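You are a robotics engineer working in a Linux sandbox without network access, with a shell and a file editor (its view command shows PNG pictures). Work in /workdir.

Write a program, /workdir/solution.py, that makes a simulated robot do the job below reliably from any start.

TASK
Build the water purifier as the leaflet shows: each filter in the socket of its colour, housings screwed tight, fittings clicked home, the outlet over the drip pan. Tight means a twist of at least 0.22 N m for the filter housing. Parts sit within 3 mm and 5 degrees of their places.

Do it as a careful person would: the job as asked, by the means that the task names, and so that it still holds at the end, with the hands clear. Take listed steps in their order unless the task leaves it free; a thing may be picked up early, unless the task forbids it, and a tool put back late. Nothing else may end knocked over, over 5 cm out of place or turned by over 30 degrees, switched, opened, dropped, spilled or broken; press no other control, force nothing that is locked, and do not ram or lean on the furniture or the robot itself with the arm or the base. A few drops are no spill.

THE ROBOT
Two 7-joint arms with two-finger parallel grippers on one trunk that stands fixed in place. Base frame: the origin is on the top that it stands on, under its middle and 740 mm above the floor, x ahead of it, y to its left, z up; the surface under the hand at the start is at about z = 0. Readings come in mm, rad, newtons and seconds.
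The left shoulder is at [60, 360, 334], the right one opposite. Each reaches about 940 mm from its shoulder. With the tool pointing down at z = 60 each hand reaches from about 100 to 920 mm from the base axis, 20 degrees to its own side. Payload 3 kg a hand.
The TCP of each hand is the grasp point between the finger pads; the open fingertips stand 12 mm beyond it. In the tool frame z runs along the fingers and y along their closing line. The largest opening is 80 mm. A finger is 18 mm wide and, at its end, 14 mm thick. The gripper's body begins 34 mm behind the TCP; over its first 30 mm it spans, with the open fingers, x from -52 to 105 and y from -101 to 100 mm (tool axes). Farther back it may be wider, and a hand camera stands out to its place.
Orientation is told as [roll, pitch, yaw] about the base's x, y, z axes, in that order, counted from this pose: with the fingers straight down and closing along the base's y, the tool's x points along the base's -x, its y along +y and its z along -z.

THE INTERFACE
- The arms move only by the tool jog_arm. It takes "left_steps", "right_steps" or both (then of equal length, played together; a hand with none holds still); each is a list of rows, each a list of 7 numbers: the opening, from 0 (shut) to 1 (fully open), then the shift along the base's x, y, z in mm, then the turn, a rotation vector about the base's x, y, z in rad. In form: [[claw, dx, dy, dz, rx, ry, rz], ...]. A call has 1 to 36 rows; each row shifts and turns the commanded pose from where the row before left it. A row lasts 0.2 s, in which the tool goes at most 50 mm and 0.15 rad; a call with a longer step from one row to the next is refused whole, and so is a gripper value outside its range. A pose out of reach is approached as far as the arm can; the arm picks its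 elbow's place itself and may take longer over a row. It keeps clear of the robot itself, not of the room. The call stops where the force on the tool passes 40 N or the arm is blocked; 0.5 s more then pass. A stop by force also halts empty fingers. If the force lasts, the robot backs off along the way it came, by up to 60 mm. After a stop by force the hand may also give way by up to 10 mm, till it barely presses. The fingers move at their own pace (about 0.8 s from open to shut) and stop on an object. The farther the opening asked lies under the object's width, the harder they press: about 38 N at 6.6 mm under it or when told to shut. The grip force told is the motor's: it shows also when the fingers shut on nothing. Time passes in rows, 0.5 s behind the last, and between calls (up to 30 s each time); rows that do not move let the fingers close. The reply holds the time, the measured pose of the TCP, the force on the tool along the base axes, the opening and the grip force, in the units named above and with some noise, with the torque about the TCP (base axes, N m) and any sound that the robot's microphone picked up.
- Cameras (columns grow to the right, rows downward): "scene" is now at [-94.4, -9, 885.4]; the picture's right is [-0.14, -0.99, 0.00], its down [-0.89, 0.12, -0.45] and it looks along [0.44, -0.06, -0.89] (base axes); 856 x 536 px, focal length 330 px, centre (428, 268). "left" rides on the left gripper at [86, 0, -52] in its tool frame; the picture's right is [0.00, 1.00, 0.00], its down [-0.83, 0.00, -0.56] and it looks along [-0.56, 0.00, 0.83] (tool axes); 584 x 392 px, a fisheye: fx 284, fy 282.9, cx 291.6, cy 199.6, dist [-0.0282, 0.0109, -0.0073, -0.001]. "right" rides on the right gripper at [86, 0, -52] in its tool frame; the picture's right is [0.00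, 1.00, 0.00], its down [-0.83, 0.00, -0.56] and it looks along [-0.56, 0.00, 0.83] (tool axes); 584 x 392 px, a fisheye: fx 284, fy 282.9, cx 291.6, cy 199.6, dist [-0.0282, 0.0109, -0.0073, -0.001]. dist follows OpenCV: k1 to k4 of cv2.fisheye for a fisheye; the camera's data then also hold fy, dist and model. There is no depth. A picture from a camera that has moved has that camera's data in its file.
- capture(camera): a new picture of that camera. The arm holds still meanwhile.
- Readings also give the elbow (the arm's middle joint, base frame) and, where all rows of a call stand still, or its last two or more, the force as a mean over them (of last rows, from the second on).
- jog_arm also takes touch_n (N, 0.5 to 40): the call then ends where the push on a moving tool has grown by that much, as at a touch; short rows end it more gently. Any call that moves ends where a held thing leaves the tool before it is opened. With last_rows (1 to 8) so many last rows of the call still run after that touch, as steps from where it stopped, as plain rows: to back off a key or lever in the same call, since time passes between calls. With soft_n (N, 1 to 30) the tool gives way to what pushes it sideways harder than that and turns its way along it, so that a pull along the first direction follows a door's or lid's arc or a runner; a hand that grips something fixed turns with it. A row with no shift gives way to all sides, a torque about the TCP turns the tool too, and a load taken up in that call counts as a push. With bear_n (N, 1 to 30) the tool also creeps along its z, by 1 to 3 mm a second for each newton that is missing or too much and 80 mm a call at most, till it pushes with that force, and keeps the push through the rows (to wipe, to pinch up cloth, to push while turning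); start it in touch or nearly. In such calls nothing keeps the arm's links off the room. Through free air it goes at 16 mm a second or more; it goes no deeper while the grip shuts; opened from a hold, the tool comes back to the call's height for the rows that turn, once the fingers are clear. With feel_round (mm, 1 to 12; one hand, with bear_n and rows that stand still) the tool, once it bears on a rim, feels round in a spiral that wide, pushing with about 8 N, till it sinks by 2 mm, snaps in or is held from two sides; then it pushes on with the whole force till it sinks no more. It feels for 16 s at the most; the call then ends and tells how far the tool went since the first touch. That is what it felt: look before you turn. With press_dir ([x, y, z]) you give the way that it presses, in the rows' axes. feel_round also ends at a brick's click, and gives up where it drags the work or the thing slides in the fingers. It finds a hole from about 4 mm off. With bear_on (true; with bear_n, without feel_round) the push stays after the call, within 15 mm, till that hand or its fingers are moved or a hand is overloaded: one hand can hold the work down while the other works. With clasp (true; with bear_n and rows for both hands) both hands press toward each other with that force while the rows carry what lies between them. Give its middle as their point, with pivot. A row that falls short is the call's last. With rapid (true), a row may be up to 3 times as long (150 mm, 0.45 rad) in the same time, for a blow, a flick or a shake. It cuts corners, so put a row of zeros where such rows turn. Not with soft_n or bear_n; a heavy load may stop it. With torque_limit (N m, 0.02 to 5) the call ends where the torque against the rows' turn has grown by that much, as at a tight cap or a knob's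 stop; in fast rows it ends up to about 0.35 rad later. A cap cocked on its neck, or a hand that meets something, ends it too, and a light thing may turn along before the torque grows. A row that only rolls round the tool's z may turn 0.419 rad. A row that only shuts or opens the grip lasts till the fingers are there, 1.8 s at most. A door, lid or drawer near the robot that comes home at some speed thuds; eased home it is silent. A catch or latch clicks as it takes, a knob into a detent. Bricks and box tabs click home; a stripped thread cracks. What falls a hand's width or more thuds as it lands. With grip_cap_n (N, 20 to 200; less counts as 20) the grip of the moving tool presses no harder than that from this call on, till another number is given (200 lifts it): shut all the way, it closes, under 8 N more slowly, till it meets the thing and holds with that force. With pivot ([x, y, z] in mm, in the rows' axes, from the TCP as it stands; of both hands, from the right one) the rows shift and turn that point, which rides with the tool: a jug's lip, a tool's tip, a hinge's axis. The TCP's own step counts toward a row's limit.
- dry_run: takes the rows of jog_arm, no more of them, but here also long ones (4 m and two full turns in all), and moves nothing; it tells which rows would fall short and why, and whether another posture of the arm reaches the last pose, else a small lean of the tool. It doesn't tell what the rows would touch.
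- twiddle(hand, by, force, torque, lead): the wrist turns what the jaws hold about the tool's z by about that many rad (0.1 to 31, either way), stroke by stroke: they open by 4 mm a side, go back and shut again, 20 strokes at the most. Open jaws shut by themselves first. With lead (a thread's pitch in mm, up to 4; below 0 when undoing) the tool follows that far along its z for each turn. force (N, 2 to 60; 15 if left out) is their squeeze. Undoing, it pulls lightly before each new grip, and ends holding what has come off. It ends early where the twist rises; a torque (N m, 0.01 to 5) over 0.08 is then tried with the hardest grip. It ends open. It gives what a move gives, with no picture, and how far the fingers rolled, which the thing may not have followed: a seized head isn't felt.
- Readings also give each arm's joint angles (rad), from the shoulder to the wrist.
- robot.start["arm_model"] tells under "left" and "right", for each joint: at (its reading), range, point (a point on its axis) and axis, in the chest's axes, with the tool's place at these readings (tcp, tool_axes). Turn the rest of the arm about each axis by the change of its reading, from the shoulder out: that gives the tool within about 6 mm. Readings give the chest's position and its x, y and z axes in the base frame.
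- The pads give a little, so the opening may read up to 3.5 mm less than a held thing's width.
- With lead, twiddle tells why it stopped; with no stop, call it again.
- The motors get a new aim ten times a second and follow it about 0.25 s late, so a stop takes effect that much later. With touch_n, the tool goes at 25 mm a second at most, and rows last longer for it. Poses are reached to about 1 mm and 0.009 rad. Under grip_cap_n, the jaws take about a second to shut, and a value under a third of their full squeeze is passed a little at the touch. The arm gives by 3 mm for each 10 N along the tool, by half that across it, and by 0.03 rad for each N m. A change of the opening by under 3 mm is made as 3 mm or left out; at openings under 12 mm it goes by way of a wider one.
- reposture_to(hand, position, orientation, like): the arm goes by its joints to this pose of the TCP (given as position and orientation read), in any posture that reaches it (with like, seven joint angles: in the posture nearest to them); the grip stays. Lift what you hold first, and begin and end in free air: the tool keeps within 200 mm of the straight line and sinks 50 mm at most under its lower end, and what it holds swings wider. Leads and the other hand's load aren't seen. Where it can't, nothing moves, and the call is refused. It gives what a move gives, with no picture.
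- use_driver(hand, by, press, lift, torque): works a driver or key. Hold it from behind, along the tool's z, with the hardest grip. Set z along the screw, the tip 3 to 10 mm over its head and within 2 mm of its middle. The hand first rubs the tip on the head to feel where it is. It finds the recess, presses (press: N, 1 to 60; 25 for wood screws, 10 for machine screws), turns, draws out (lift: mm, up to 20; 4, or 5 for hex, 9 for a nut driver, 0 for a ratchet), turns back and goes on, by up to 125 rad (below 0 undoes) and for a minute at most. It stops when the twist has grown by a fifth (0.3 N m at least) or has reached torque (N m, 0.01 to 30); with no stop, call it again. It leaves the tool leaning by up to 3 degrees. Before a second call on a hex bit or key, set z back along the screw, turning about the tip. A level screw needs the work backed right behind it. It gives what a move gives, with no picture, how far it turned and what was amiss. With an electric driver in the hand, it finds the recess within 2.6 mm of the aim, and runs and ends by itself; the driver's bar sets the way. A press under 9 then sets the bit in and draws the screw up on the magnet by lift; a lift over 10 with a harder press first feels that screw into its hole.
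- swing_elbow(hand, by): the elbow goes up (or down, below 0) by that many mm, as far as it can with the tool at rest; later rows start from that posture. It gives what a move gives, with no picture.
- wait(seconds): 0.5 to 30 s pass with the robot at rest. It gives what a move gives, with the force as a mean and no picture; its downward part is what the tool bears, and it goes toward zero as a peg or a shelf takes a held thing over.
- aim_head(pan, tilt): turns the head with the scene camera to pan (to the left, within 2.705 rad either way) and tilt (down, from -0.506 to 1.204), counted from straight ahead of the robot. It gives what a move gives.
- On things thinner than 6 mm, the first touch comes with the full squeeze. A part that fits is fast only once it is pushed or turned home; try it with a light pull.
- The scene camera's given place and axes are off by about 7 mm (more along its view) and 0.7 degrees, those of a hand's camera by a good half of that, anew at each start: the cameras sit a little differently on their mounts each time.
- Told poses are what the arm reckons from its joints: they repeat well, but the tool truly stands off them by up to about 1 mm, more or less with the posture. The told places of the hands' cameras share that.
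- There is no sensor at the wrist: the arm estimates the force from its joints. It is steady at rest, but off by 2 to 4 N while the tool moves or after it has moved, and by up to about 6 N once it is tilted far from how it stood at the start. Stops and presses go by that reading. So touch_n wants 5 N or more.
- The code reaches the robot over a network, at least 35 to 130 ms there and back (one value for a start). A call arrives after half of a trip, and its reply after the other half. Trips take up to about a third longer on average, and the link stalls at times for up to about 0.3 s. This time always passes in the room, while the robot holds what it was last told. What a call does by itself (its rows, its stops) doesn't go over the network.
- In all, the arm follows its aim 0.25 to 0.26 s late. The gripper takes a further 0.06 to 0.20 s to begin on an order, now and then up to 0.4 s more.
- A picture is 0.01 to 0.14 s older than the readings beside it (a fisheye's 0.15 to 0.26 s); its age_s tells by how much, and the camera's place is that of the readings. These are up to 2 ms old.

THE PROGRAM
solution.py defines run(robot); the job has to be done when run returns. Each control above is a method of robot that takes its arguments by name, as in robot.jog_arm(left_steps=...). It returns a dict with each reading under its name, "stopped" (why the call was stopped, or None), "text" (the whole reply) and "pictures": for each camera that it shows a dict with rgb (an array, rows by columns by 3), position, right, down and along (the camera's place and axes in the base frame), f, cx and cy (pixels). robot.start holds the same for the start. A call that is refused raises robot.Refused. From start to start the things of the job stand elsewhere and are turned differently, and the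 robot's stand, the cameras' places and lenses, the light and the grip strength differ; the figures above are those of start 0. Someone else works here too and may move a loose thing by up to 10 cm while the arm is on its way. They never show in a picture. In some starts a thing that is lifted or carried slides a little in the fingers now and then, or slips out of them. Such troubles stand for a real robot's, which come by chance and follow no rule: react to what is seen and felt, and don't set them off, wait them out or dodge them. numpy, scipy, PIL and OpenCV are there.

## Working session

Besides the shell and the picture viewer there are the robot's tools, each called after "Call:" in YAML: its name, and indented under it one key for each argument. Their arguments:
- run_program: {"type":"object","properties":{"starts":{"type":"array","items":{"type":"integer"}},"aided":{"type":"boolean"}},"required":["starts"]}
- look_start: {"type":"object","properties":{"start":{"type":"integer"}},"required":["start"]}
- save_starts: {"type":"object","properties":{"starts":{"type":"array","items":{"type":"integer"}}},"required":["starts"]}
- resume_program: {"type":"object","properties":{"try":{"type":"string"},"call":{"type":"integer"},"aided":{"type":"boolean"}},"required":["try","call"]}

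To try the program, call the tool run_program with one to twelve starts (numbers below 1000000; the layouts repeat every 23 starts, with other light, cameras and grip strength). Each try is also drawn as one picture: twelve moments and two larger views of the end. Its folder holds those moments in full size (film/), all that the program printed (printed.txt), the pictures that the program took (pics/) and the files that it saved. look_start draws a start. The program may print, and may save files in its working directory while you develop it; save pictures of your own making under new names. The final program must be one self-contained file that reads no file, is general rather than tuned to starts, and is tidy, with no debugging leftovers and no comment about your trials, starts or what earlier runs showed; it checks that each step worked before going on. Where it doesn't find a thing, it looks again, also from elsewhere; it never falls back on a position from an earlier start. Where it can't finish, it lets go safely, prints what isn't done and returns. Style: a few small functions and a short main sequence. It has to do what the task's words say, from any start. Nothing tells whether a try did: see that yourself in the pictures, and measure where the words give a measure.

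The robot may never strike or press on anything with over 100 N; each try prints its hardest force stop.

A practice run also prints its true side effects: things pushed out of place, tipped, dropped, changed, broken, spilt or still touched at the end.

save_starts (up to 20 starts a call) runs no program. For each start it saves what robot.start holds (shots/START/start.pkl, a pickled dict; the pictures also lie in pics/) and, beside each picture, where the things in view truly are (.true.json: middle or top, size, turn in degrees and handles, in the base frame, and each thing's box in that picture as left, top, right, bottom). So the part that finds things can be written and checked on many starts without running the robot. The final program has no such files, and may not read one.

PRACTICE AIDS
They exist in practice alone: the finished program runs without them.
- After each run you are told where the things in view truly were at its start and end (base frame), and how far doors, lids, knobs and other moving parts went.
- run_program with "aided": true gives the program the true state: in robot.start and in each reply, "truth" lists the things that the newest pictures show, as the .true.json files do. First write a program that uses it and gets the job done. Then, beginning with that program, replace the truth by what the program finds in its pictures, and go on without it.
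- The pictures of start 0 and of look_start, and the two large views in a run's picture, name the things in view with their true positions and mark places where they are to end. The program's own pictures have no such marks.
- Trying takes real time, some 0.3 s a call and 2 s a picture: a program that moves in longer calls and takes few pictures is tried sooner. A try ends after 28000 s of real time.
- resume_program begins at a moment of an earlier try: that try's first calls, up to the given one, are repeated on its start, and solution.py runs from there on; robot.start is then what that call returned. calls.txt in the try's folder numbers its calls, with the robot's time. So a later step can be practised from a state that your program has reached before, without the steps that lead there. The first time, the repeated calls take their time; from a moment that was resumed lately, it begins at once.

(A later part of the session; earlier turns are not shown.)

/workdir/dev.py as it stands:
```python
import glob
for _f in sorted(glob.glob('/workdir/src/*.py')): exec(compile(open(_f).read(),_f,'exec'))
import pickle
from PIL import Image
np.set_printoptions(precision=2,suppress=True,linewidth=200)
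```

Call:
run_program:
  starts: [212,213,214,215,216,217]

```text
start 212: the program ran to its end; ended at 2276 s after 1231 calls; force stops 0; side effects: none; picture: runs/046_start212/film.png
truly, at the start (base frame, mm): purifier base middle [335.0, 250.0, 31.0], turned -90.0 degrees; gasket middle [119.0, 467.0, 4.0], turned 131.0 degrees; sediment filter middle [184.0, 18.0, 48.0], turned -79.0 degrees; gasket middle [97.0, 134.0, 4.0], turned -117.0 degrees; carbon filter middle [383.0, 647.0, 48.0], turned 162.0 degrees; gasket middle [413.0, 764.0, 4.0], turned 101.0 degrees; membrane filter middle [183.0, 371.0, 48.0], turned -113.0 degrees; gasket middle [138.0, -122.0, 4.0], turned 11.0 degrees; mineral filter middle [317.0, -317.0, 48.0], turned -131.0 degrees; drip pan middle [306.0, -33.0, 9.0], turned 0.0 degrees; drip grid middle [492.0, 270.0, 10.0], turned 109.0 degrees; filter housing middle [304.0, 548.0, 29.0], turned 16.0 degrees; filter housing middle [509.0, 146.0, 29.0], turned 9.0 degrees; filter housing middle [563.0, 554.0, 29.0], turned 152.0 degrees; filter housing middle [420.0, -94.0, 29.0], turned -13.0 degrees; pressure gauge middle [225.0, -56.0, 13.0], turned 57.0 degrees
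truly, at the end (base frame, mm): purifier base middle [333.0, 251.0, 31.0], turned -90.0 degrees; gasket middle [386.0, 116.0, 44.0], turned 7.0 degrees; sediment filter middle [384.0, 386.0, 88.0], turned 12.0 degrees; gasket middle [384.0, 386.0, 44.0], turned 93.0 degrees; carbon filter middle [385.0, 297.0, 88.0], turned 132.0 degrees; gasket middle [385.0, 297.0, 44.0], turned 88.0 degrees; membrane filter middle [386.0, 207.0, 88.0], turned -142.0 degrees; gasket middle [386.0, 206.0, 44.0], turned 73.0 degrees; mineral filter middle [386.0, 117.0, 88.0], turned -86.0 degrees; drip pan middle [274.0, 126.0, 49.0], turned -90.0 degrees; drip grid middle [274.0, 126.0, 54.0], turned -89.0 degrees; filter housing middle [386.0, 117.0, 98.0], turned 143.0 degrees; filter housing middle [386.0, 207.0, 98.0], turned -23.0 degrees; filter housing middle [385.0, 297.0, 98.0], turned -177.0 degrees; filter housing middle [384.0, 387.0, 99.0], turned -156.0 degrees; pressure gauge middle [274.0, 391.0, 53.0], turned -18.0 degrees
Trouble with the step "gasket 3": the gasket slipped out of the fingers.
Trouble with the step "gasket 4": the gasket is not where it was.
Trouble with the step "housing 2": the housing does not go into its seat.
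Trouble with the step "jumper 1": the jumper slipped out of the fingers.
Trouble with the step "jumper 1": the jumper slipped out of the fingers.

start 213: the program ran to its end; ended at 2095 s after 1256 calls; force stops 0; side effects: none; picture: runs/046_start213/film.png
truly, at the start (base frame, mm): purifier base middle [345.0, -21.0, 31.0], turned -90.0 degrees; gasket middle [377.0, 234.0, 4.0], turned -77.0 degrees; sediment filter middle [211.0, -330.0, 48.0], turned -86.0 degrees; gasket middle [125.0, -9.0, 4.0], turned -47.0 degrees; carbon filter middle [280.0, 307.0, 48.0], turned 18.0 degrees; gasket middle [468.0, 384.0, 4.0], turned -127.0 degrees; membrane filter middle [498.0, 12.0, 48.0], turned 101.0 degrees; gasket middle [307.0, -319.0, 4.0], turned 39.0 degrees; mineral filter middle [495.0, -61.0, 48.0], turned 86.0 degrees; drip pan middle [587.0, -338.0, 9.0], turned 83.0 degrees; drip grid middle [517.0, 289.0, 10.0], turned -17.0 degrees; filter housing middle [361.0, 398.0, 29.0], turned 121.0 degrees; filter housing middle [452.0, -266.0, 29.0], turned 171.0 degrees; filter housing middle [180.0, 474.0, 29.0], turned -46.0 degrees; filter housing middle [387.0, -432.0, 29.0], turned 111.0 degrees; pressure gauge middle [69.0, -184.0, 13.0], turned -3.0 degrees
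truly, at the end (base frame, mm): purifier base middle [344.0, -23.0, 31.0], turned -91.0 degrees; gasket middle [398.0, 110.0, 44.0], turned -80.0 degrees; sediment filter middle [399.0, 111.0, 88.0], turned -87.0 degrees; gasket middle [395.0, -159.0, 44.0], turned -66.0 degrees; carbon filter middle [397.0, 21.0, 88.0], turned 47.0 degrees; gasket middle [397.0, 21.0, 44.0], turned -158.0 degrees; membrane filter middle [395.0, -69.0, 88.0], turned 70.0 degrees; gasket middle [395.0, -69.0, 44.0], turned 142.0 degrees; mineral filter middle [394.0, -159.0, 88.0], turned 70.0 degrees; drip pan middle [282.0, -147.0, 49.0], turned 90.0 degrees; drip grid middle [282.0, -146.0, 54.0], turned -91.0 degrees; filter housing middle [397.0, 21.0, 98.0], turned 172.0 degrees; filter housing middle [398.0, 111.0, 99.0], turned 157.0 degrees; filter housing middle [394.0, -159.0, 99.0], turned -138.0 degrees; filter housing middle [395.0, -69.0, 99.0], turned 159.0 degrees; pressure gauge middle [288.0, 117.0, 53.0], turned -169.0 degrees
Trouble with the step "gasket 1": the gasket does not sit in its place.
Trouble with the step "gasket 1": the fingers did not close on the gasket.
Trouble with the step "housing 4": the housing does not go into its seat.
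Trouble with the step "outlet": the outlet does not go into its seat.

start 214: the program ran to its end; ended at 2050 s after 1167 calls; force stops 0; side effects: none; picture: runs/046_start214/film.png
truly, at the start (base frame, mm): purifier base middle [335.0, 250.0, 31.0], turned -90.0 degrees; gasket middle [158.0, 484.0, 4.0], turned -110.0 degrees; sediment filter middle [191.0, -143.0, 48.0], turned -77.0 degrees; gasket middle [286.0, -30.0, 4.0], turned 5.0 degrees; carbon filter middle [498.0, 333.0, 48.0], turned 32.0 degrees; gasket middle [240.0, 584.0, 4.0], turned -51.0 degrees; membrane filter middle [360.0, 651.0, 48.0], turned 150.0 degrees; gasket middle [170.0, 250.0, 4.0], turned 88.0 degrees; mineral filter middle [172.0, -252.0, 48.0], turned 9.0 degrees; drip pan middle [493.0, 97.0, 9.0], turned 59.0 degrees; drip grid middle [554.0, 596.0, 10.0], turned 156.0 degrees; filter housing middle [364.0, 554.0, 29.0], turned 90.0 degrees; filter housing middle [402.0, -161.0, 29.0], turned 174.0 degrees; filter housing middle [582.0, 714.0, 29.0], turned -158.0 degrees; filter housing middle [569.0, -63.0, 29.0], turned 34.0 degrees; pressure gauge middle [286.0, -152.0, 13.0], turned -74.0 degrees
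truly, at the end (base frame, mm): purifier base middle [335.0, 250.0, 31.0], turned -90.0 degrees; gasket middle [386.0, 116.0, 44.0], turned -167.0 degrees; sediment filter middle [387.0, 385.0, 88.0], turned -17.0 degrees; gasket middle [387.0, 385.0, 44.0], turned 18.0 degrees; carbon filter middle [387.0, 295.0, 88.0], turned 62.0 degrees; gasket middle [387.0, 205.0, 44.0], turned -175.0 degrees; membrane filter middle [386.0, 206.0, 88.0], turned 90.0 degrees; gasket middle [387.0, 295.0, 44.0], turned 44.0 degrees; mineral filter middle [386.0, 115.0, 88.0], turned -6.0 degrees; drip pan middle [273.0, 125.0, 49.0], turned -90.0 degrees; drip grid middle [273.0, 126.0, 54.0], turned -90.0 degrees; filter housing middle [386.0, 115.0, 98.0], turned 141.0 degrees; filter housing middle [387.0, 385.0, 98.0], turned 51.0 degrees; filter housing middle [386.0, 205.0, 99.0], turned 135.0 degrees; filter housing middle [387.0, 295.0, 98.0], turned 174.0 degrees; pressure gauge middle [277.0, 390.0, 53.0], turned -134.0 degrees
Trouble with the step "gasket 1": the gasket slipped out of the fingers.
Trouble with the step "housing 3": the housing does not go into its seat.
Trouble with the step "housing 3": the housing is not where it was.
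Trouble with the step "drip grid": the left hand did not get to its place.
Trouble with the step "outlet": the outlet does not go into its seat.

start 215: the program ran to its end; ended at 1677 s after 888 calls; force stops 1, the hardest at 40 N; side effects: none; picture: runs/046_start215/film.png
truly, at the start (base frame, mm): purifier base middle [335.0, -46.0, 31.0], turned -92.0 degrees; gasket middle [87.0, 175.0, 4.0], turned 100.0 degrees; sediment filter middle [265.0, -423.0, 48.0], turned -26.0 degrees; gasket middle [124.0, -113.0, 4.0], turned -156.0 degrees; carbon filter middle [218.0, 310.0, 48.0], turned -145.0 degrees; gasket middle [138.0, 3.0, 4.0], turned -91.0 degrees; membrane filter middle [490.0, 117.0, 48.0], turned -8.0 degrees; gasket middle [359.0, -432.0, 4.0], turned 155.0 degrees; mineral filter middle [344.0, -309.0, 48.0], turned 72.0 degrees; drip pan middle [590.0, -379.0, 9.0], turned -114.0 degrees; drip grid middle [605.0, 237.0, 10.0], turned -141.0 degrees; filter housing middle [333.0, 298.0, 29.0], turned -169.0 degrees; filter housing middle [154.0, -232.0, 29.0], turned 100.0 degrees; filter housing middle [465.0, 291.0, 29.0], turned 107.0 degrees; filter housing middle [500.0, -494.0, 29.0], turned -68.0 degrees; flow knob middle [494.0, -24.0, 10.0], turned 82.0 degrees
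truly, at the end (base frame, mm): purifier base middle [334.0, -46.0, 31.0], turned -92.0 degrees; gasket middle [387.0, -2.0, 44.0], turned 114.0 degrees; sediment filter middle [390.0, 87.0, 88.0], turned -103.0 degrees; gasket middle [390.0, 88.0, 44.0], turned -79.0 degrees; carbon filter middle [387.0, -2.0, 88.0], turned -146.0 degrees; gasket middle [382.0, -182.0, 44.0], turned -111.0 degrees; membrane filter middle [385.0, -92.0, 88.0], turned -24.0 degrees; gasket middle [385.0, -93.0, 44.0], turned 48.0 degrees; mineral filter middle [382.0, -182.0, 88.0], turned 56.0 degrees; drip pan middle [270.0, -169.0, 49.0], turned -92.0 degrees; drip grid middle [270.0, -169.0, 54.0], turned -92.0 degrees; filter housing middle [387.0, -2.0, 98.0], turned -174.0 degrees; filter housing middle [382.0, -182.0, 99.0], turned 149.0 degrees; filter housing middle [390.0, 88.0, 98.0], turned 171.0 degrees; filter housing middle [385.0, -92.0, 98.0], turned 156.0 degrees; pressure gauge middle [280.0, 96.0, 53.0], turned 170.0 degrees

start 216: the program ran to its end; ended at 3428 s after 2069 calls; force stops 0; side effects: none; picture: runs/046_start216/film.png
truly, at the start (base frame, mm): purifier base middle [367.0, 37.0, 31.0], turned -91.0 degrees; gasket middle [332.0, 353.0, 4.0], turned -17.0 degrees; sediment filter middle [309.0, -331.0, 48.0], turned 4.0 degrees; gasket middle [102.0, 37.0, 4.0], turned -144.0 degrees; carbon filter middle [84.0, 124.0, 48.0], turned -146.0 degrees; membrane filter middle [206.0, 359.0, 48.0], turned 13.0 degrees; gasket middle [434.0, -274.0, 4.0], turned 74.0 degrees; mineral filter middle [376.0, -370.0, 48.0], turned 113.0 degrees; drip pan middle [633.0, -247.0, 9.0], turned 106.0 degrees; drip grid middle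 [512.0, 0.0, 10.0], turned 87.0 degrees; filter housing middle [589.0, 330.0, 29.0], turned 153.0 degrees; filter housing middle [523.0, -399.0, 29.0], turned 66.0 degrees; filter housing middle [472.0, 297.0, 29.0], turned -59.0 degrees; filter housing middle [184.0, -194.0, 29.0], turned 179.0 degrees; flow knob middle [563.0, 470.0, 10.0], turned -13.0 degrees; outlet pipe middle [381.0, 560.0, 13.0], turned -28.0 degrees
truly, at the end (base frame, mm): purifier base middle [367.0, 37.0, 31.0], turned -91.0 degrees; gasket middle [421.0, 170.0, 44.0], turned 0.0 degrees; sediment filter middle [421.0, 171.0, 88.0], turned -12.0 degrees; gasket middle [417.0, -99.0, 44.0], turned 93.0 degrees; carbon filter middle [419.0, 81.0, 88.0], turned -87.0 degrees; gasket middle [417.0, -10.0, 44.0], turned 115.0 degrees; membrane filter middle [418.0, -9.0, 88.0], turned 12.0 degrees; gasket middle [420.0, 80.0, 44.0], turned 84.0 degrees; mineral filter middle [417.0, -99.0, 88.0], turned 113.0 degrees; drip pan middle [304.0, -87.0, 49.0], turned 89.0 degrees; drip grid middle [303.0, -88.0, 54.0], turned 89.0 degrees; filter housing middle [416.0, -99.0, 98.0], turned 155.0 degrees; filter housing middle [419.0, 81.0, 98.0], turned 157.0 degrees; filter housing middle [418.0, -9.0, 98.0], turned 152.0 degrees; filter housing middle [421.0, 171.0, 98.0], turned 158.0 degrees; pressure gauge middle [311.0, 177.0, 53.0], turned 88.0 degrees
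Trouble with the step "gasket 3": the gasket slipped out of the fingers.
Trouble with the step "housing 4": the housing slipped out of the fingers.
Trouble with the step "jumper 1": the jumper does not go into its seat.
Trouble with the step "jumper 1": the jumper does not go into its seat.
Trouble with the step "jumper 2": the jumper does not go into its seat.
Trouble with the step "jumper 2": the jumper does not go into its seat.
Trouble with the step "drip grid": the drip grid slipped out of the fingers.
Trouble with the step "drip grid": the drip grid slipped out of the fingers.
Trouble with the step "drip grid": the drip grid slipped out of the fingers.
Trouble with the step "outlet": the outlet slipped out of the fingers.
Trouble with the step "outlet": the outlet slipped out of the fingers.
Trouble with the step "outlet": the outlet is not where it was.

start 217: the program ran to its end; ended at 1765 s after 969 calls; force stops 0; side effects: none; picture: runs/046_start217/film.png
truly, at the start (base frame, mm): purifier base middle [341.0, 58.0, 31.0], turned -89.0 degrees; gasket middle [318.0, 333.0, 4.0], turned -179.0 degrees; sediment filter middle [267.0, -401.0, 48.0], turned 14.0 degrees; gasket middle [145.0, 14.0, 4.0], turned 141.0 degrees; carbon filter middle [330.0, 478.0, 48.0], turned -169.0 degrees; gasket middle [408.0, 303.0, 4.0], turned 108.0 degrees; membrane filter middle [192.0, 369.0, 48.0], turned -176.0 degrees; gasket middle [512.0, -124.0, 4.0], turned -177.0 degrees; mineral filter middle [509.0, -59.0, 48.0], turned -93.0 degrees; drip pan middle [431.0, -227.0, 9.0], turned 62.0 degrees; drip grid middle [501.0, 157.0, 10.0], turned -129.0 degrees; filter housing middle [279.0, 569.0, 29.0], turned 169.0 degrees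; filter housing middle [56.0, -137.0, 29.0], turned -9.0 degrees; filter housing middle [404.0, 449.0, 51.0], turned -86.0 degrees; filter housing middle [493.0, -376.0, 29.0], turned 165.0 degrees; pressure gauge middle [598.0, -228.0, 13.0], turned 97.0 degrees
truly, at the end (base frame, mm): purifier base middle [341.0, 57.0, 31.0], turned -89.0 degrees; gasket middle [392.0, 192.0, 44.0], turned -177.0 degrees; sediment filter middle [391.0, 192.0, 88.0], turned -15.0 degrees; gasket middle [394.0, -77.0, 44.0], turned -129.0 degrees; carbon filter middle [392.0, 102.0, 88.0], turned 87.0 degrees; gasket middle [393.0, 12.0, 44.0], turned 121.0 degrees; membrane filter middle [394.0, 12.0, 88.0], turned -176.0 degrees; gasket middle [392.0, 102.0, 44.0], turned -148.0 degrees; mineral filter middle [395.0, -77.0, 88.0], turned -93.0 degrees; drip pan middle [282.0, -69.0, 49.0], turned 91.0 degrees; drip grid middle [282.0, -69.0, 54.0], turned -90.0 degrees; filter housing middle [393.0, 13.0, 98.0], turned 174.0 degrees; filter housing middle [394.0, -77.0, 99.0], turned 168.0 degrees; filter housing middle [391.0, 193.0, 99.0], turned 104.0 degrees; filter housing middle [392.0, 103.0, 98.0], turned 159.0 degrees; pressure gauge middle [281.0, 196.0, 53.0], turned 98.0 degrees
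Trouble with the step "housing 4": the housing does not go into its seat.
```

```bash
cd /workdir; cat last.py; python3 last.py runs/046_start21[2-7]; python3 meas2.py runs/046_start212 333 251 -90 runs/046_start213 344 -23 -91 runs/046_start214 335 250 -90 runs/046_start215 334 -46 -92 runs/046_start216 367 37 -91 runs/046_start217 341 57 -89; python3 meas.py runs/046_start212 333 251 -90 runs/046_start213 344 -23 -91 runs/046_start214 335 250 -90 runs/046_start215 334 -46 -92 runs/046_start216 367 37 -91 runs/046_start217 341 57 -89
```

```text
import sys,glob
from PIL import Image,ImageDraw
runs=sys.argv[1:]; n=len(runs); W=3
sheet=Image.new('RGB',(584*W,392*((n+W-1)//W)))
for i,d in enumerate(runs):
    f=sorted(glob.glob(d+'/pics/*.png'),key=lambda f:int(f.split('/')[-1].split('_')[0]))[-1]
    im=Image.open(f).convert('RGB'); ImageDraw.Draw(im).text((4,4),f,fill='yellow'); sheet.paste(im,(584*(i%W),392*(i//W)))
sheet.save('v/a.png')
046_start212 j1 n12 [-0.4 -0.5  0.9] 0.8deg | j2 n13 [-0.1 -0.2  0.6] 0.3deg | j3 n11 [ 0.3 -0.1  0.1] 0.8deg | knob n7 [-0.1 -0.8  0. ] 2.1deg
046_start213 j1 n12 [ 0.3 -0.3  0.8] 0.6deg | j2 n14 [-0.1 -0.2  1.3] 0.5deg | j3 n13 [-0.5 -0.4  1.8] 0.5deg | knob n14 [ 0.2 -0.9 -0.1] 3.6deg
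046_start214 j1 n7 [ 0.2 -0.   0.6] 0.4deg | j2 n12 [ 0.  -0.1  1. ] 0.5deg | j3 n13 [ 0.4 -0.2  1.7] 0.7deg | knob n11 [ 0.8 -0.2 -0. ] 3.6deg
046_start215 j1 n9 [-0.8 -0.5  1.6] 1.0deg | j2 n11 [-0.3 -0.4  1.2] 0.6deg | j3 n7 [-0.  -0.3  1.6] 0.2deg | knob n7 [ 0.3 -0.6  0.6] 2.2deg
046_start216 j1 n9 [ 0.4 -0.2  1.4] 0.6deg | j2 n10 [ 0.5 -0.   1.3] 0.3deg | j3 n9 [ 0.7 -0.   1.5] 1.2deg | knob n10 [ 0.9 -0.4 -0.6] 2.7deg
046_start217 j1 n13 [-0.4 -0.2  0.3] 0.8deg | j2 n15 [-0.1 -0.2  0.3] 0.3deg | j3 n10 [0.  0.  0.5] 0.5deg | knob n10 [-0.  -0.2 -0.8] 2.2deg
046_start212 j1 s0.42 2.1mm 1.1deg | j2 s0.42 1.1mm 1.3deg | j3 s0.53 1.3mm 1.4deg | knob s0.70 3.2mm 1.2deg | outlet s0.54 1.0mm 0.7deg
046_start213 j1 s0.55 0.9mm 1.7deg | j2 s0.56 0.7mm 0.2deg | j3 s0.54 0.5mm 0.8deg | knob s0.91 3.0mm 4.5deg | outlet s0.69 0.8mm 2.7deg
046_start214 j1 s0.41 1.3mm 0.6deg | j2 s0.50 1.6mm 0.5deg | j3 s0.57 2.0mm 0.8deg | knob s0.80 0.5mm 0.9deg | outlet s0.53 0.9mm 0.3deg
046_start215 j1 s0.50 4.0mm 1.6deg | j2 s0.61 3.4mm 0.9deg | j3 s0.50 1.5mm 0.8deg | knob s0.92 2.7mm 2.6deg | outlet s0.63 2.1mm 0.9deg
046_start216 j1 s0.58 1.4mm 0.4deg | j2 s0.56 1.3mm 0.4deg | j3 s0.50 1.2mm 0.7deg | knob s0.92 0.9mm 1.9deg | outlet s0.58 0.5mm 3.0deg
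046_start217 j1 s0.49 1.6mm 1.3deg | j2 s0.52 1.8mm 0.7deg | j3 s0.57 1.8mm 0.2deg | knob s0.65 3.7mm 1.7deg | outlet s0.55 0.9mm 0.3deg
```

View /workdir/v/a.png

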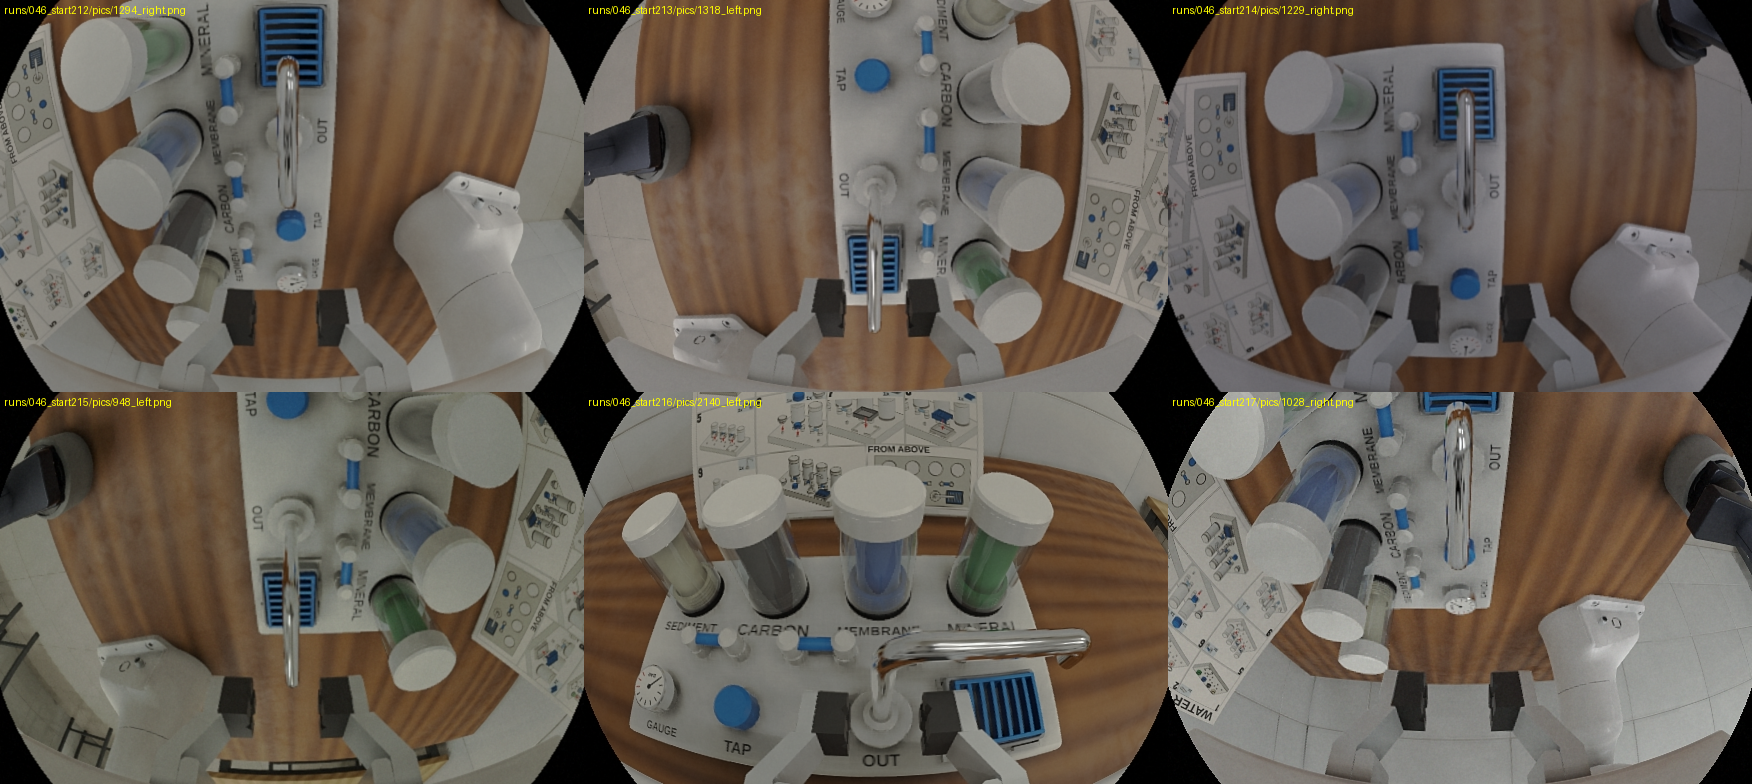

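Call:
run_program:
  starts: [218,219,220,221,222,223]

```text
start 218: the program ran to its end; ended at 1705 s after 925 calls; force stops 0; side effects: none; picture: runs/047_start218/film.png
truly, at the start (base frame, mm): purifier base middle [335.0, 150.0, 31.0], turned -90.0 degrees; gasket middle [153.0, 244.0, 4.0], turned 131.0 degrees; sediment filter middle [498.0, -34.0, 48.0], turned 88.0 degrees; gasket middle [174.0, -84.0, 4.0], turned -17.0 degrees; carbon filter middle [522.0, 299.0, 48.0], turned -50.0 degrees; gasket middle [362.0, 589.0, 4.0], turned -40.0 degrees; membrane filter middle [416.0, 472.0, 48.0], turned 49.0 degrees; gasket middle [121.0, -176.0, 4.0], turned 122.0 degrees; mineral filter middle [210.0, -283.0, 48.0], turned -100.0 degrees; drip pan middle [527.0, -113.0, 9.0], turned 1.0 degrees; drip grid middle [583.0, 461.0, 10.0], turned 134.0 degrees; filter housing middle [263.0, 451.0, 29.0], turned 14.0 degrees; filter housing middle [418.0, -102.0, 29.0], turned 85.0 degrees; filter housing middle [239.0, 545.0, 29.0], turned -1.0 degrees; filter housing middle [473.0, -232.0, 29.0], turned 117.0 degrees; pressure gauge middle [336.0, -174.0, 13.0], turned 34.0 degrees
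truly, at the end (base frame, mm): purifier base middle [334.0, 149.0, 31.0], turned -90.0 degrees; gasket middle [385.0, 14.0, 44.0], turned -168.0 degrees; sediment filter middle [387.0, 284.0, 89.0], turned 117.0 degrees; gasket middle [387.0, 284.0, 44.0], turned -16.0 degrees; carbon filter middle [387.0, 194.0, 88.0], turned -65.0 degrees; gasket middle [387.0, 194.0, 44.0], turned -101.0 degrees; membrane filter middle [386.0, 104.0, 88.0], turned 3.0 degrees; gasket middle [386.0, 104.0, 44.0], turned 138.0 degrees; mineral filter middle [385.0, 14.0, 88.0], turned -11.0 degrees; drip pan middle [272.0, 25.0, 49.0], turned 89.0 degrees; drip grid middle [273.0, 24.0, 54.0], turned 89.0 degrees; filter housing middle [385.0, 14.0, 98.0], turned 83.0 degrees; filter housing middle [387.0, 194.0, 98.0], turned 172.0 degrees; filter housing middle [386.0, 104.0, 99.0], turned 162.0 degrees; filter housing middle [387.0, 284.0, 98.0], turned 68.0 degrees; pressure gauge middle [277.0, 290.0, 53.0], turned 34.0 degrees

start 219: the program ran to its end; ended at 2356 s after 1420 calls; force stops 0; side effects: none; picture: runs/047_start219/film.png
truly, at the start (base frame, mm): purifier base middle [344.0, 238.0, 31.0], turned -88.0 degrees; gasket middle [133.0, 490.0, 4.0], turned -137.0 degrees; sediment filter middle [72.0, 144.0, 48.0], turned 93.0 degrees; gasket middle [423.0, -34.0, 4.0], turned -26.0 degrees; carbon filter middle [539.0, 514.0, 48.0], turned 151.0 degrees; gasket middle [539.0, 691.0, 4.0], turned -50.0 degrees; membrane filter middle [512.0, 305.0, 48.0], turned 56.0 degrees; gasket middle [415.0, -256.0, 4.0], turned -34.0 degrees; mineral filter middle [282.0, -238.0, 48.0], turned 51.0 degrees; drip pan middle [515.0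, 161.0, 9.0], turned 41.0 degrees; drip grid middle [511.0, 388.0, 10.0], turned 151.0 degrees; filter housing middle [442.0, 560.0, 29.0], turned 47.0 degrees; filter housing middle [165.0, -141.0, 29.0], turned -21.0 degrees; filter housing middle [305.0, 513.0, 29.0], turned 96.0 degrees; filter housing middle [532.0, -135.0, 29.0], turned -16.0 degrees; pressure gauge middle [406.0, -135.0, 13.0], turned -177.0 degrees
truly, at the end (base frame, mm): purifier base middle [343.0, 238.0, 31.0], turned -87.0 degrees; gasket middle [401.0, 106.0, 44.0], turned -161.0 degrees; sediment filter middle [389.0, 376.0, 89.0], turned 66.0 degrees; gasket middle [390.0, 375.0, 44.0], turned -82.0 degrees; carbon filter middle [393.0, 286.0, 88.0], turned 78.0 degrees; gasket middle [397.0, 195.0, 44.0], turned -53.0 degrees; membrane filter middle [398.0, 195.0, 88.0], turned 58.0 degrees; gasket middle [393.0, 285.0, 44.0], turned 104.0 degrees; mineral filter middle [402.0, 106.0, 88.0], turned 98.0 degrees; drip pan middle [289.0, 111.0, 49.0], turned 93.0 degrees; drip grid middle [290.0, 111.0, 54.0], turned 92.0 degrees; filter housing middle [393.0, 286.0, 98.0], turned 129.0 degrees; filter housing middle [401.0, 106.0, 99.0], turned 137.0 degrees; filter housing middle [397.0, 196.0, 98.0], turned 116.0 degrees; filter housing middle [389.0, 375.0, 98.0], turned 174.0 degrees; pressure gauge middle [279.0, 376.0, 53.0], turned 112.0 degrees
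Trouble with the step "jumper 1": the jumper does not go into its seat.
Trouble with the step "jumper 1": the jumper does not go into its seat.
Trouble with the step "jumper 1": the jumper does not go into its seat.
Trouble with the step "gauge": the gauge slipped out of the fingers.
Trouble with the step "gauge": the fingers did not close on the gauge.
Trouble with the step "outlet": the outlet is not where it was.

start 220: the program ran to its end; ended at 2352 s after 1352 calls; force stops 0; side effects: none; picture: runs/047_start220/film.png
truly, at the start (base frame, mm): purifier base middle [335.0, 250.0, 31.0], turned -90.0 degrees; gasket middle [180.0, 411.0, 4.0], turned -144.0 degrees; sediment filter middle [129.0, 218.0, 48.0], turned -171.0 degrees; gasket middle [506.0, 223.0, 4.0], turned 157.0 degrees; carbon filter middle [182.0, 284.0, 48.0], turned 15.0 degrees; gasket middle [308.0, 612.0, 4.0], turned -157.0 degrees; membrane filter middle [108.0, 500.0, 48.0], turned -27.0 degrees; gasket middle [239.0, -40.0, 4.0], turned -155.0 degrees; mineral filter middle [272.0, -167.0, 48.0], turned -168.0 degrees; drip pan middle [502.0, 99.0, 9.0], turned 63.0 degrees; drip grid middle [597.0, 545.0, 10.0], turned 30.0 degrees; filter housing middle [501.0, 459.0, 29.0], turned 107.0 degrees; filter housing middle [494.0, -140.0, 29.0], turned -102.0 degrees; filter housing middle [376.0, 518.0, 51.0], turned -122.0 degrees; filter housing middle [427.0, 0.0, 29.0], turned 177.0 degrees; pressure gauge middle [98.0, 71.0, 13.0], turned 19.0 degrees
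truly, at the end (base frame, mm): purifier base middle [333.0, 250.0, 31.0], turned -89.0 degrees; gasket middle [386.0, 116.0, 44.0], turned -68.0 degrees; sediment filter middle [384.0, 386.0, 88.0], turned 130.0 degrees; gasket middle [383.0, 385.0, 44.0], turned 144.0 degrees; carbon filter middle [385.0, 296.0, 88.0], turned -44.0 degrees; gasket middle [385.0, 206.0, 44.0], turned 100.0 degrees; membrane filter middle [387.0, 205.0, 89.0], turned -132.0 degrees; gasket middle [384.0, 296.0, 44.0], turned -47.0 degrees; mineral filter middle [387.0, 116.0, 88.0], turned -137.0 degrees; drip pan middle [274.0, 125.0, 49.0], turned 91.0 degrees; drip grid middle [274.0, 125.0, 54.0], turned 91.0 degrees; filter housing middle [387.0, 116.0, 99.0], turned -148.0 degrees; filter housing middle [385.0, 296.0, 99.0], turned 144.0 degrees; filter housing middle [384.0, 386.0, 98.0], turned 51.0 degrees; filter housing middle [386.0, 206.0, 99.0], turned 164.0 degrees; pressure gauge middle [274.0, 390.0, 53.0], turned -130.0 degrees
Trouble with the step "gasket 3": the gasket slipped out of the fingers.
Trouble with the step "housing 3": the housing slipped out of the fingers.
Trouble with the step "housing 4": the housing slipped out of the fingers.
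Trouble with the step "jumper 1": the jumper does not go into its seat.
Trouble with the step "knob": the knob slipped out of the fingers.

start 221: the program ran to its end; ended at 1782 s after 939 calls; force stops 0; side effects: none; picture: runs/047_start221/film.png
truly, at the start (base frame, mm): purifier base middle [331.0, 58.0, 31.0], turned -89.0 degrees; gasket middle [416.0, 387.0, 4.0], turned 176.0 degrees; sediment filter middle [153.0, 73.0, 48.0], turned 56.0 degrees; gasket middle [127.0, -47.0, 4.0], turned 101.0 degrees; carbon filter middle [268.0, 297.0, 48.0], turned -1.0 degrees; gasket middle [97.0, 166.0, 4.0], turned 148.0 degrees; membrane filter middle [324.0, 345.0, 48.0], turned 101.0 degrees; gasket middle [288.0, -459.0, 4.0], turned 120.0 degrees; mineral filter middle [168.0, -271.0, 48.0], turned -175.0 degrees; drip pan middle [614.0, -238.0, 9.0], turned 157.0 degrees; drip grid middle [515.0, 158.0, 10.0], turned -122.0 degrees; filter housing middle [584.0, 352.0, 29.0], turned 115.0 degrees; filter housing middle [429.0, -328.0, 29.0], turned -106.0 degrees; filter housing middle [288.0, 606.0, 29.0], turned 176.0 degrees; filter housing middle [437.0, -203.0, 29.0], turned -164.0 degrees; pressure gauge middle [495.0, -79.0, 13.0], turned 172.0 degrees
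truly, at the end (base frame, mm): purifier base middle [331.0, 58.0, 31.0], turned -89.0 degrees; gasket middle [382.0, 193.0, 44.0], turned 145.0 degrees; sediment filter middle [381.0, 194.0, 88.0], turned 27.0 degrees; gasket middle [383.0, 13.0, 44.0], turned -122.0 degrees; carbon filter middle [382.0, 104.0, 88.0], turned 29.0 degrees; gasket middle [382.0, 103.0, 44.0], turned -27.0 degrees; membrane filter middle [383.0, 13.0, 88.0], turned 56.0 degrees; gasket middle [384.0, -76.0, 44.0], turned 106.0 degrees; mineral filter middle [385.0, -77.0, 88.0], turned 157.0 degrees; drip pan middle [272.0, -67.0, 49.0], turned 91.0 degrees; drip grid middle [273.0, -67.0, 54.0], turned -89.0 degrees; filter housing middle [384.0, -77.0, 98.0], turned 61.0 degrees; filter housing middle [382.0, 103.0, 99.0], turned 146.0 degrees; filter housing middle [383.0, 13.0, 98.0], turned 158.0 degrees; filter housing middle [381.0, 193.0, 99.0], turned 162.0 degrees; pressure gauge middle [271.0, 197.0, 53.0], turned 158.0 degrees
Trouble with the step "housing 4": the left hand did not get to its place.
Trouble with the step "drip pan": the right hand did not get to its place.

start 222: the program ran to its end; ended at 2275 s after 1256 calls; force stops 0; side effects: none; picture: runs/047_start222/film.png
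truly, at the start (base frame, mm): purifier base middle [325.0, 243.0, 31.0], turned -87.0 degrees; gasket middle [177.0, 691.0, 4.0], turned 37.0 degrees; sediment filter middle [390.0, -296.0, 48.0], turned 165.0 degrees; gasket middle [285.0, -183.0, 4.0], turned -24.0 degrees; carbon filter middle [504.0, 564.0, 48.0], turned -69.0 degrees; gasket middle [293.0, 567.0, 4.0], turned -94.0 degrees; membrane filter middle [389.0, 623.0, 48.0], turned 13.0 degrees; gasket middle [107.0, -138.0, 4.0], turned -58.0 degrees; mineral filter middle [185.0, -19.0, 48.0], turned -147.0 degrees; drip pan middle [461.0, -73.0, 9.0], turned -80.0 degrees; drip grid middle [493.0, 208.0, 10.0], turned 170.0 degrees; filter housing middle [383.0, 501.0, 29.0], turned 55.0 degrees; filter housing middle [616.0, -80.0, 29.0], turned -13.0 degrees; filter housing middle [618.0, 530.0, 29.0], turned 151.0 degrees; filter housing middle [285.0, -28.0, 29.0], turned -65.0 degrees; pressure gauge middle [385.0, -156.0, 13.0], turned -64.0 degrees
truly, at the end (base frame, mm): purifier base middle [325.0, 243.0, 31.0], turned -87.0 degrees; gasket middle [378.0, 200.0, 44.0], turned -32.0 degrees; sediment filter middle [370.0, 380.0, 88.0], turned 168.0 degrees; gasket middle [370.0, 381.0, 44.0], turned -33.0 degrees; carbon filter middle [375.0, 290.0, 88.0], turned -96.0 degrees; gasket middle [382.0, 110.0, 44.0], turned 53.0 degrees; membrane filter middle [379.0, 200.0, 88.0], turned -44.0 degrees; gasket middle [374.0, 290.0, 44.0], turned -68.0 degrees; mineral filter middle [383.0, 110.0, 88.0], turned -99.0 degrees; drip pan middle [270.0, 116.0, 49.0], turned -87.0 degrees; drip grid middle [269.0, 115.0, 54.0], turned 93.0 degrees; filter housing middle [383.0, 110.0,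 99.0], turned 132.0 degrees; filter housing middle [370.0, 380.0, 98.0], turned -170.0 degrees; filter housing middle [379.0, 200.0, 99.0], turned 156.0 degrees; filter housing middle [375.0, 290.0, 98.0], turned 162.0 degrees; pressure gauge middle [260.0, 380.0, 53.0], turned -92.0 degrees
Trouble with the step "housing 3": the housing is not where it was.
Trouble with the step "jumper 2": the jumper does not go into its seat.
Trouble with the step "outlet": the outlet is not where it was.

start 223: the program ran to its end; ended at 2832 s after 1754 calls; force stops 0; side effects: none; picture: runs/047_start223/film.png
truly, at the start (base frame, mm): purifier base middle [335.0, -50.0, 31.0], turned -90.0 degrees; gasket middle [493.0, 130.0, 4.0], turned -135.0 degrees; sediment filter middle [167.0, 1.0, 48.0], turned 128.0 degrees; gasket middle [138.0, -226.0, 4.0], turned 123.0 degrees; carbon filter middle [309.0, 331.0, 48.0], turned -157.0 degrees; gasket middle [340.0, 506.0, 4.0], turned 23.0 degrees; membrane filter middle [107.0, 130.0, 48.0], turned -145.0 degrees; mineral filter middle [425.0, -286.0, 48.0], turned 85.0 degrees; drip pan middle [557.0, -386.0, 9.0], turned 27.0 degrees; drip grid middle [492.0, -82.0, 10.0], turned 110.0 degrees; filter housing middle [208.0, 417.0, 29.0], turned -57.0 degrees; filter housing middle [331.0, -322.0, 29.0], turned -164.0 degrees; filter housing middle [201.0, 239.0, 29.0], turned -167.0 degrees; filter housing middle [277.0, -593.0, 29.0], turned 97.0 degrees; pressure gauge middle [341.0, -461.0, 13.0], turned 164.0 degrees; flow knob middle [483.0, -264.0, 10.0], turned -71.0 degrees
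truly, at the end (base frame, mm): purifier base middle [334.0, -51.0, 31.0], turned -90.0 degrees; gasket middle [387.0, 85.0, 44.0], turned -105.0 degrees; sediment filter middle [387.0, 84.0, 88.0], turned -173.0 degrees; gasket middle [386.0, -95.0, 44.0], turned 105.0 degrees; carbon filter middle [386.0, -6.0, 88.0], turned 98.0 degrees; gasket middle [386.0, -5.0, 44.0], turned -128.0 degrees; membrane filter middle [386.0, -96.0, 88.0], turned -100.0 degrees; gasket middle [385.0, -185.0, 44.0], turned -15.0 degrees; mineral filter middle [385.0, -186.0, 88.0], turned 86.0 degrees; drip pan middle [273.0, -176.0, 49.0], turned -90.0 degrees; drip grid middle [272.0, -176.0, 54.0], turned -90.0 degrees; filter housing middle [385.0, -186.0, 98.0], turned -61.0 degrees; filter housing middle [386.0, -96.0, 99.0], turned 160.0 degrees; filter housing middle [386.0, -6.0, 98.0], turned 173.0 degrees; filter housing middle [387.0, 84.0, 99.0], turned 177.0 degrees; pressure gauge middle [277.0, 90.0, 53.0], turned -89.0 degrees
Trouble with the step "gasket 4": the gasket slipped out of the fingers.
Trouble with the step "housing 3": the housing is not where it was.
Trouble with the step "housing 4": the housing slipped out of the fingers.
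Trouble with the step "housing 4": the housing does not go into its seat.
Trouble with the step "jumper 2": the jumper does not go into its seat.
Trouble with the step "drip pan": the drip pan does not go into its seat.
Trouble with the step "drip pan": the drip pan does not go into its seat.
```

```bash
cd /workdir; md5sum solution.py final_046.py runs/04[67]_start*/solution.py | cut -c1-8 | sort | uniq -c; A="runs/047_start218 334 149 -90 runs/047_start219 343 238 -87.4 runs/047_start220 333 250 -89.4 runs/047_start221 331 58 -89.3 runs/047_start222 325 243 -87.3 runs/047_start223 334 -51 -90.4"; python3 last.py runs/047_start2*; python3 meas2.py $A; python3 meas.py $A; cat runs/04[67]_start*/printed.txt | sed 's/.*": //' | sort | uniq -c | sort -rn; grep -c slipped runs/04[67]_start*/printed.txt; grep -l "Not done" runs/04[67]_start*/printed.txt
```

```text
     14 e7e54ff8
047_start218 j1 n13 [-0.6 -0.3  0.7] 1.2deg | j2 n16 [-0.3  0.2  0.3] 1.1deg | j3 n13 [-0.1 -0.2  1.3] 0.4deg | knob n15 [-0.5 -0.7 -0.8] 3.2deg
047_start219 j1 n9 [-0.1 -0.1  0.4] 1.0deg | j2 n10 [ 0.1 -0.3  0.5] 0.6deg | j3 n10 [ 0.4 -0.1  0.7] 0.2deg | knob n9 [ 0.2 -0.5 -0.6] 3.3deg
047_start220 j1 n8 [ 1.2 -0.6  0.9] 0.4deg | j2 n8 [ 0.1 -0.6  0.5] 1.0deg | j3 n4 [ 0.5 -0.   0.3] 0.5deg | knob n6 [ 1.1 -0.6  0.1] 2.6deg
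047_start221 j1 n11 [ 1.  -0.6  1.7] 0.7deg | j2 n11 [ 0.2 -0.3  1.2] 0.6deg | j3 n8 [ 0.  -0.3  1.9] 0.4deg | knob n11 [ 0.8 -0.7  0.5] 2.6deg
047_start222 j1 n6 [-0.1 -0.5  1.5] 1.2deg | j2 n10 [0.1 0.1 1.4] 0.4deg | j3 n10 [0.6 0.3 1.1] 1.4deg | knob n9 [-0.5 -0.  -0.7] 0.5deg
047_start223 j1 n13 [-0.4 -0.5  0.9] 1.5deg | j2 n16 [ 0.  -0.1  0.9] 0.2deg | j3 n15 [ 0.1 -0.2  0.9] 0.3deg | knob n15 [ 0.2 -0.4  0.1] 3.4deg
047_start218 j1 s0.55 1.8mm 1.0deg | j2 s0.60 0.8mm 1.6deg | j3 s0.50 1.3mm 0.5deg | knob s0.93 2.8mm 1.4deg | outlet s0.65 1.0mm 2.2deg
047_start219 j1 s0.47 1.3mm 0.5deg | j2 s0.52 1.7mm 0.4deg | j3 s0.62 1.7mm 0.3deg | knob s0.79 0.5mm 0.8deg | outlet s0.56 0.2mm 0.6deg
047_start220 j1 s0.45 1.9mm 0.8deg | j2 s0.50 2.6mm 1.6deg | j3 s0.54 0.8mm 0.7deg | knob s0.73 4.1mm 0.4deg | outlet s0.54 0.6mm 0.4deg
047_start221 j1 s0.56 1.6mm 1.1deg | j2 s0.64 1.0mm 0.1deg | j3 s0.53 0.5mm 1.0deg | knob s0.93 0.3mm 0.3deg | outlet s0.58 0.6mm 2.9deg
047_start222 j1 s0.52 0.3mm 0.4deg | j2 s0.58 1.0mm 0.4deg | j3 s0.62 1.4mm 1.3deg | knob s0.69 1.2mm 0.1deg | outlet s0.53 0.6mm 0.3deg
047_start223 j1 s0.53 3.1mm 1.1deg | j2 s0.52 3.7mm 0.3deg | j3 s0.46 1.3mm 1.6deg | knob s0.79 2.5mm 2.3deg | outlet s0.60 1.1mm 1.1deg
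     10 the jumper does not go into its seat.
      5 the housing does not go into its seat.
      5 the gasket slipped out of the fingers.
      4 the housing slipped out of the fingers.
      3 the outlet is not where it was.
      3 the housing is not where it was.
      3 the drip grid slipped out of the fingers.
      2 the outlet slipped out of the fingers.
      2 the outlet does not go into its seat.
      2 the left hand did not get to its place.
      2 the jumper slipped out of the fingers.
      2 the drip pan does not go into its seat.
      1 the right hand did not get to its place.
      1 the knob slipped out of the fingers.
      1 the gauge slipped out of the fingers.
      1 the gasket is not where it was.
      1 the gasket does not sit in its place.
      1 the fingers did not close on the gauge.
      1 the fingers did not close on the gasket.
runs/046_start212/printed.txt:3
runs/046_start213/printed.txt:0
runs/046_start214/printed.txt:1
runs/046_start215/printed.txt:0
runs/046_start216/printed.txt:7
runs/046_start217/printed.txt:0
runs/047_start218/printed.txt:0
runs/047_start219/printed.txt:1
runs/047_start220/printed.txt:4
runs/047_start221/printed.txt:0
runs/047_start222/printed.txt:0
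runs/047_start223/printed.txt:2
```

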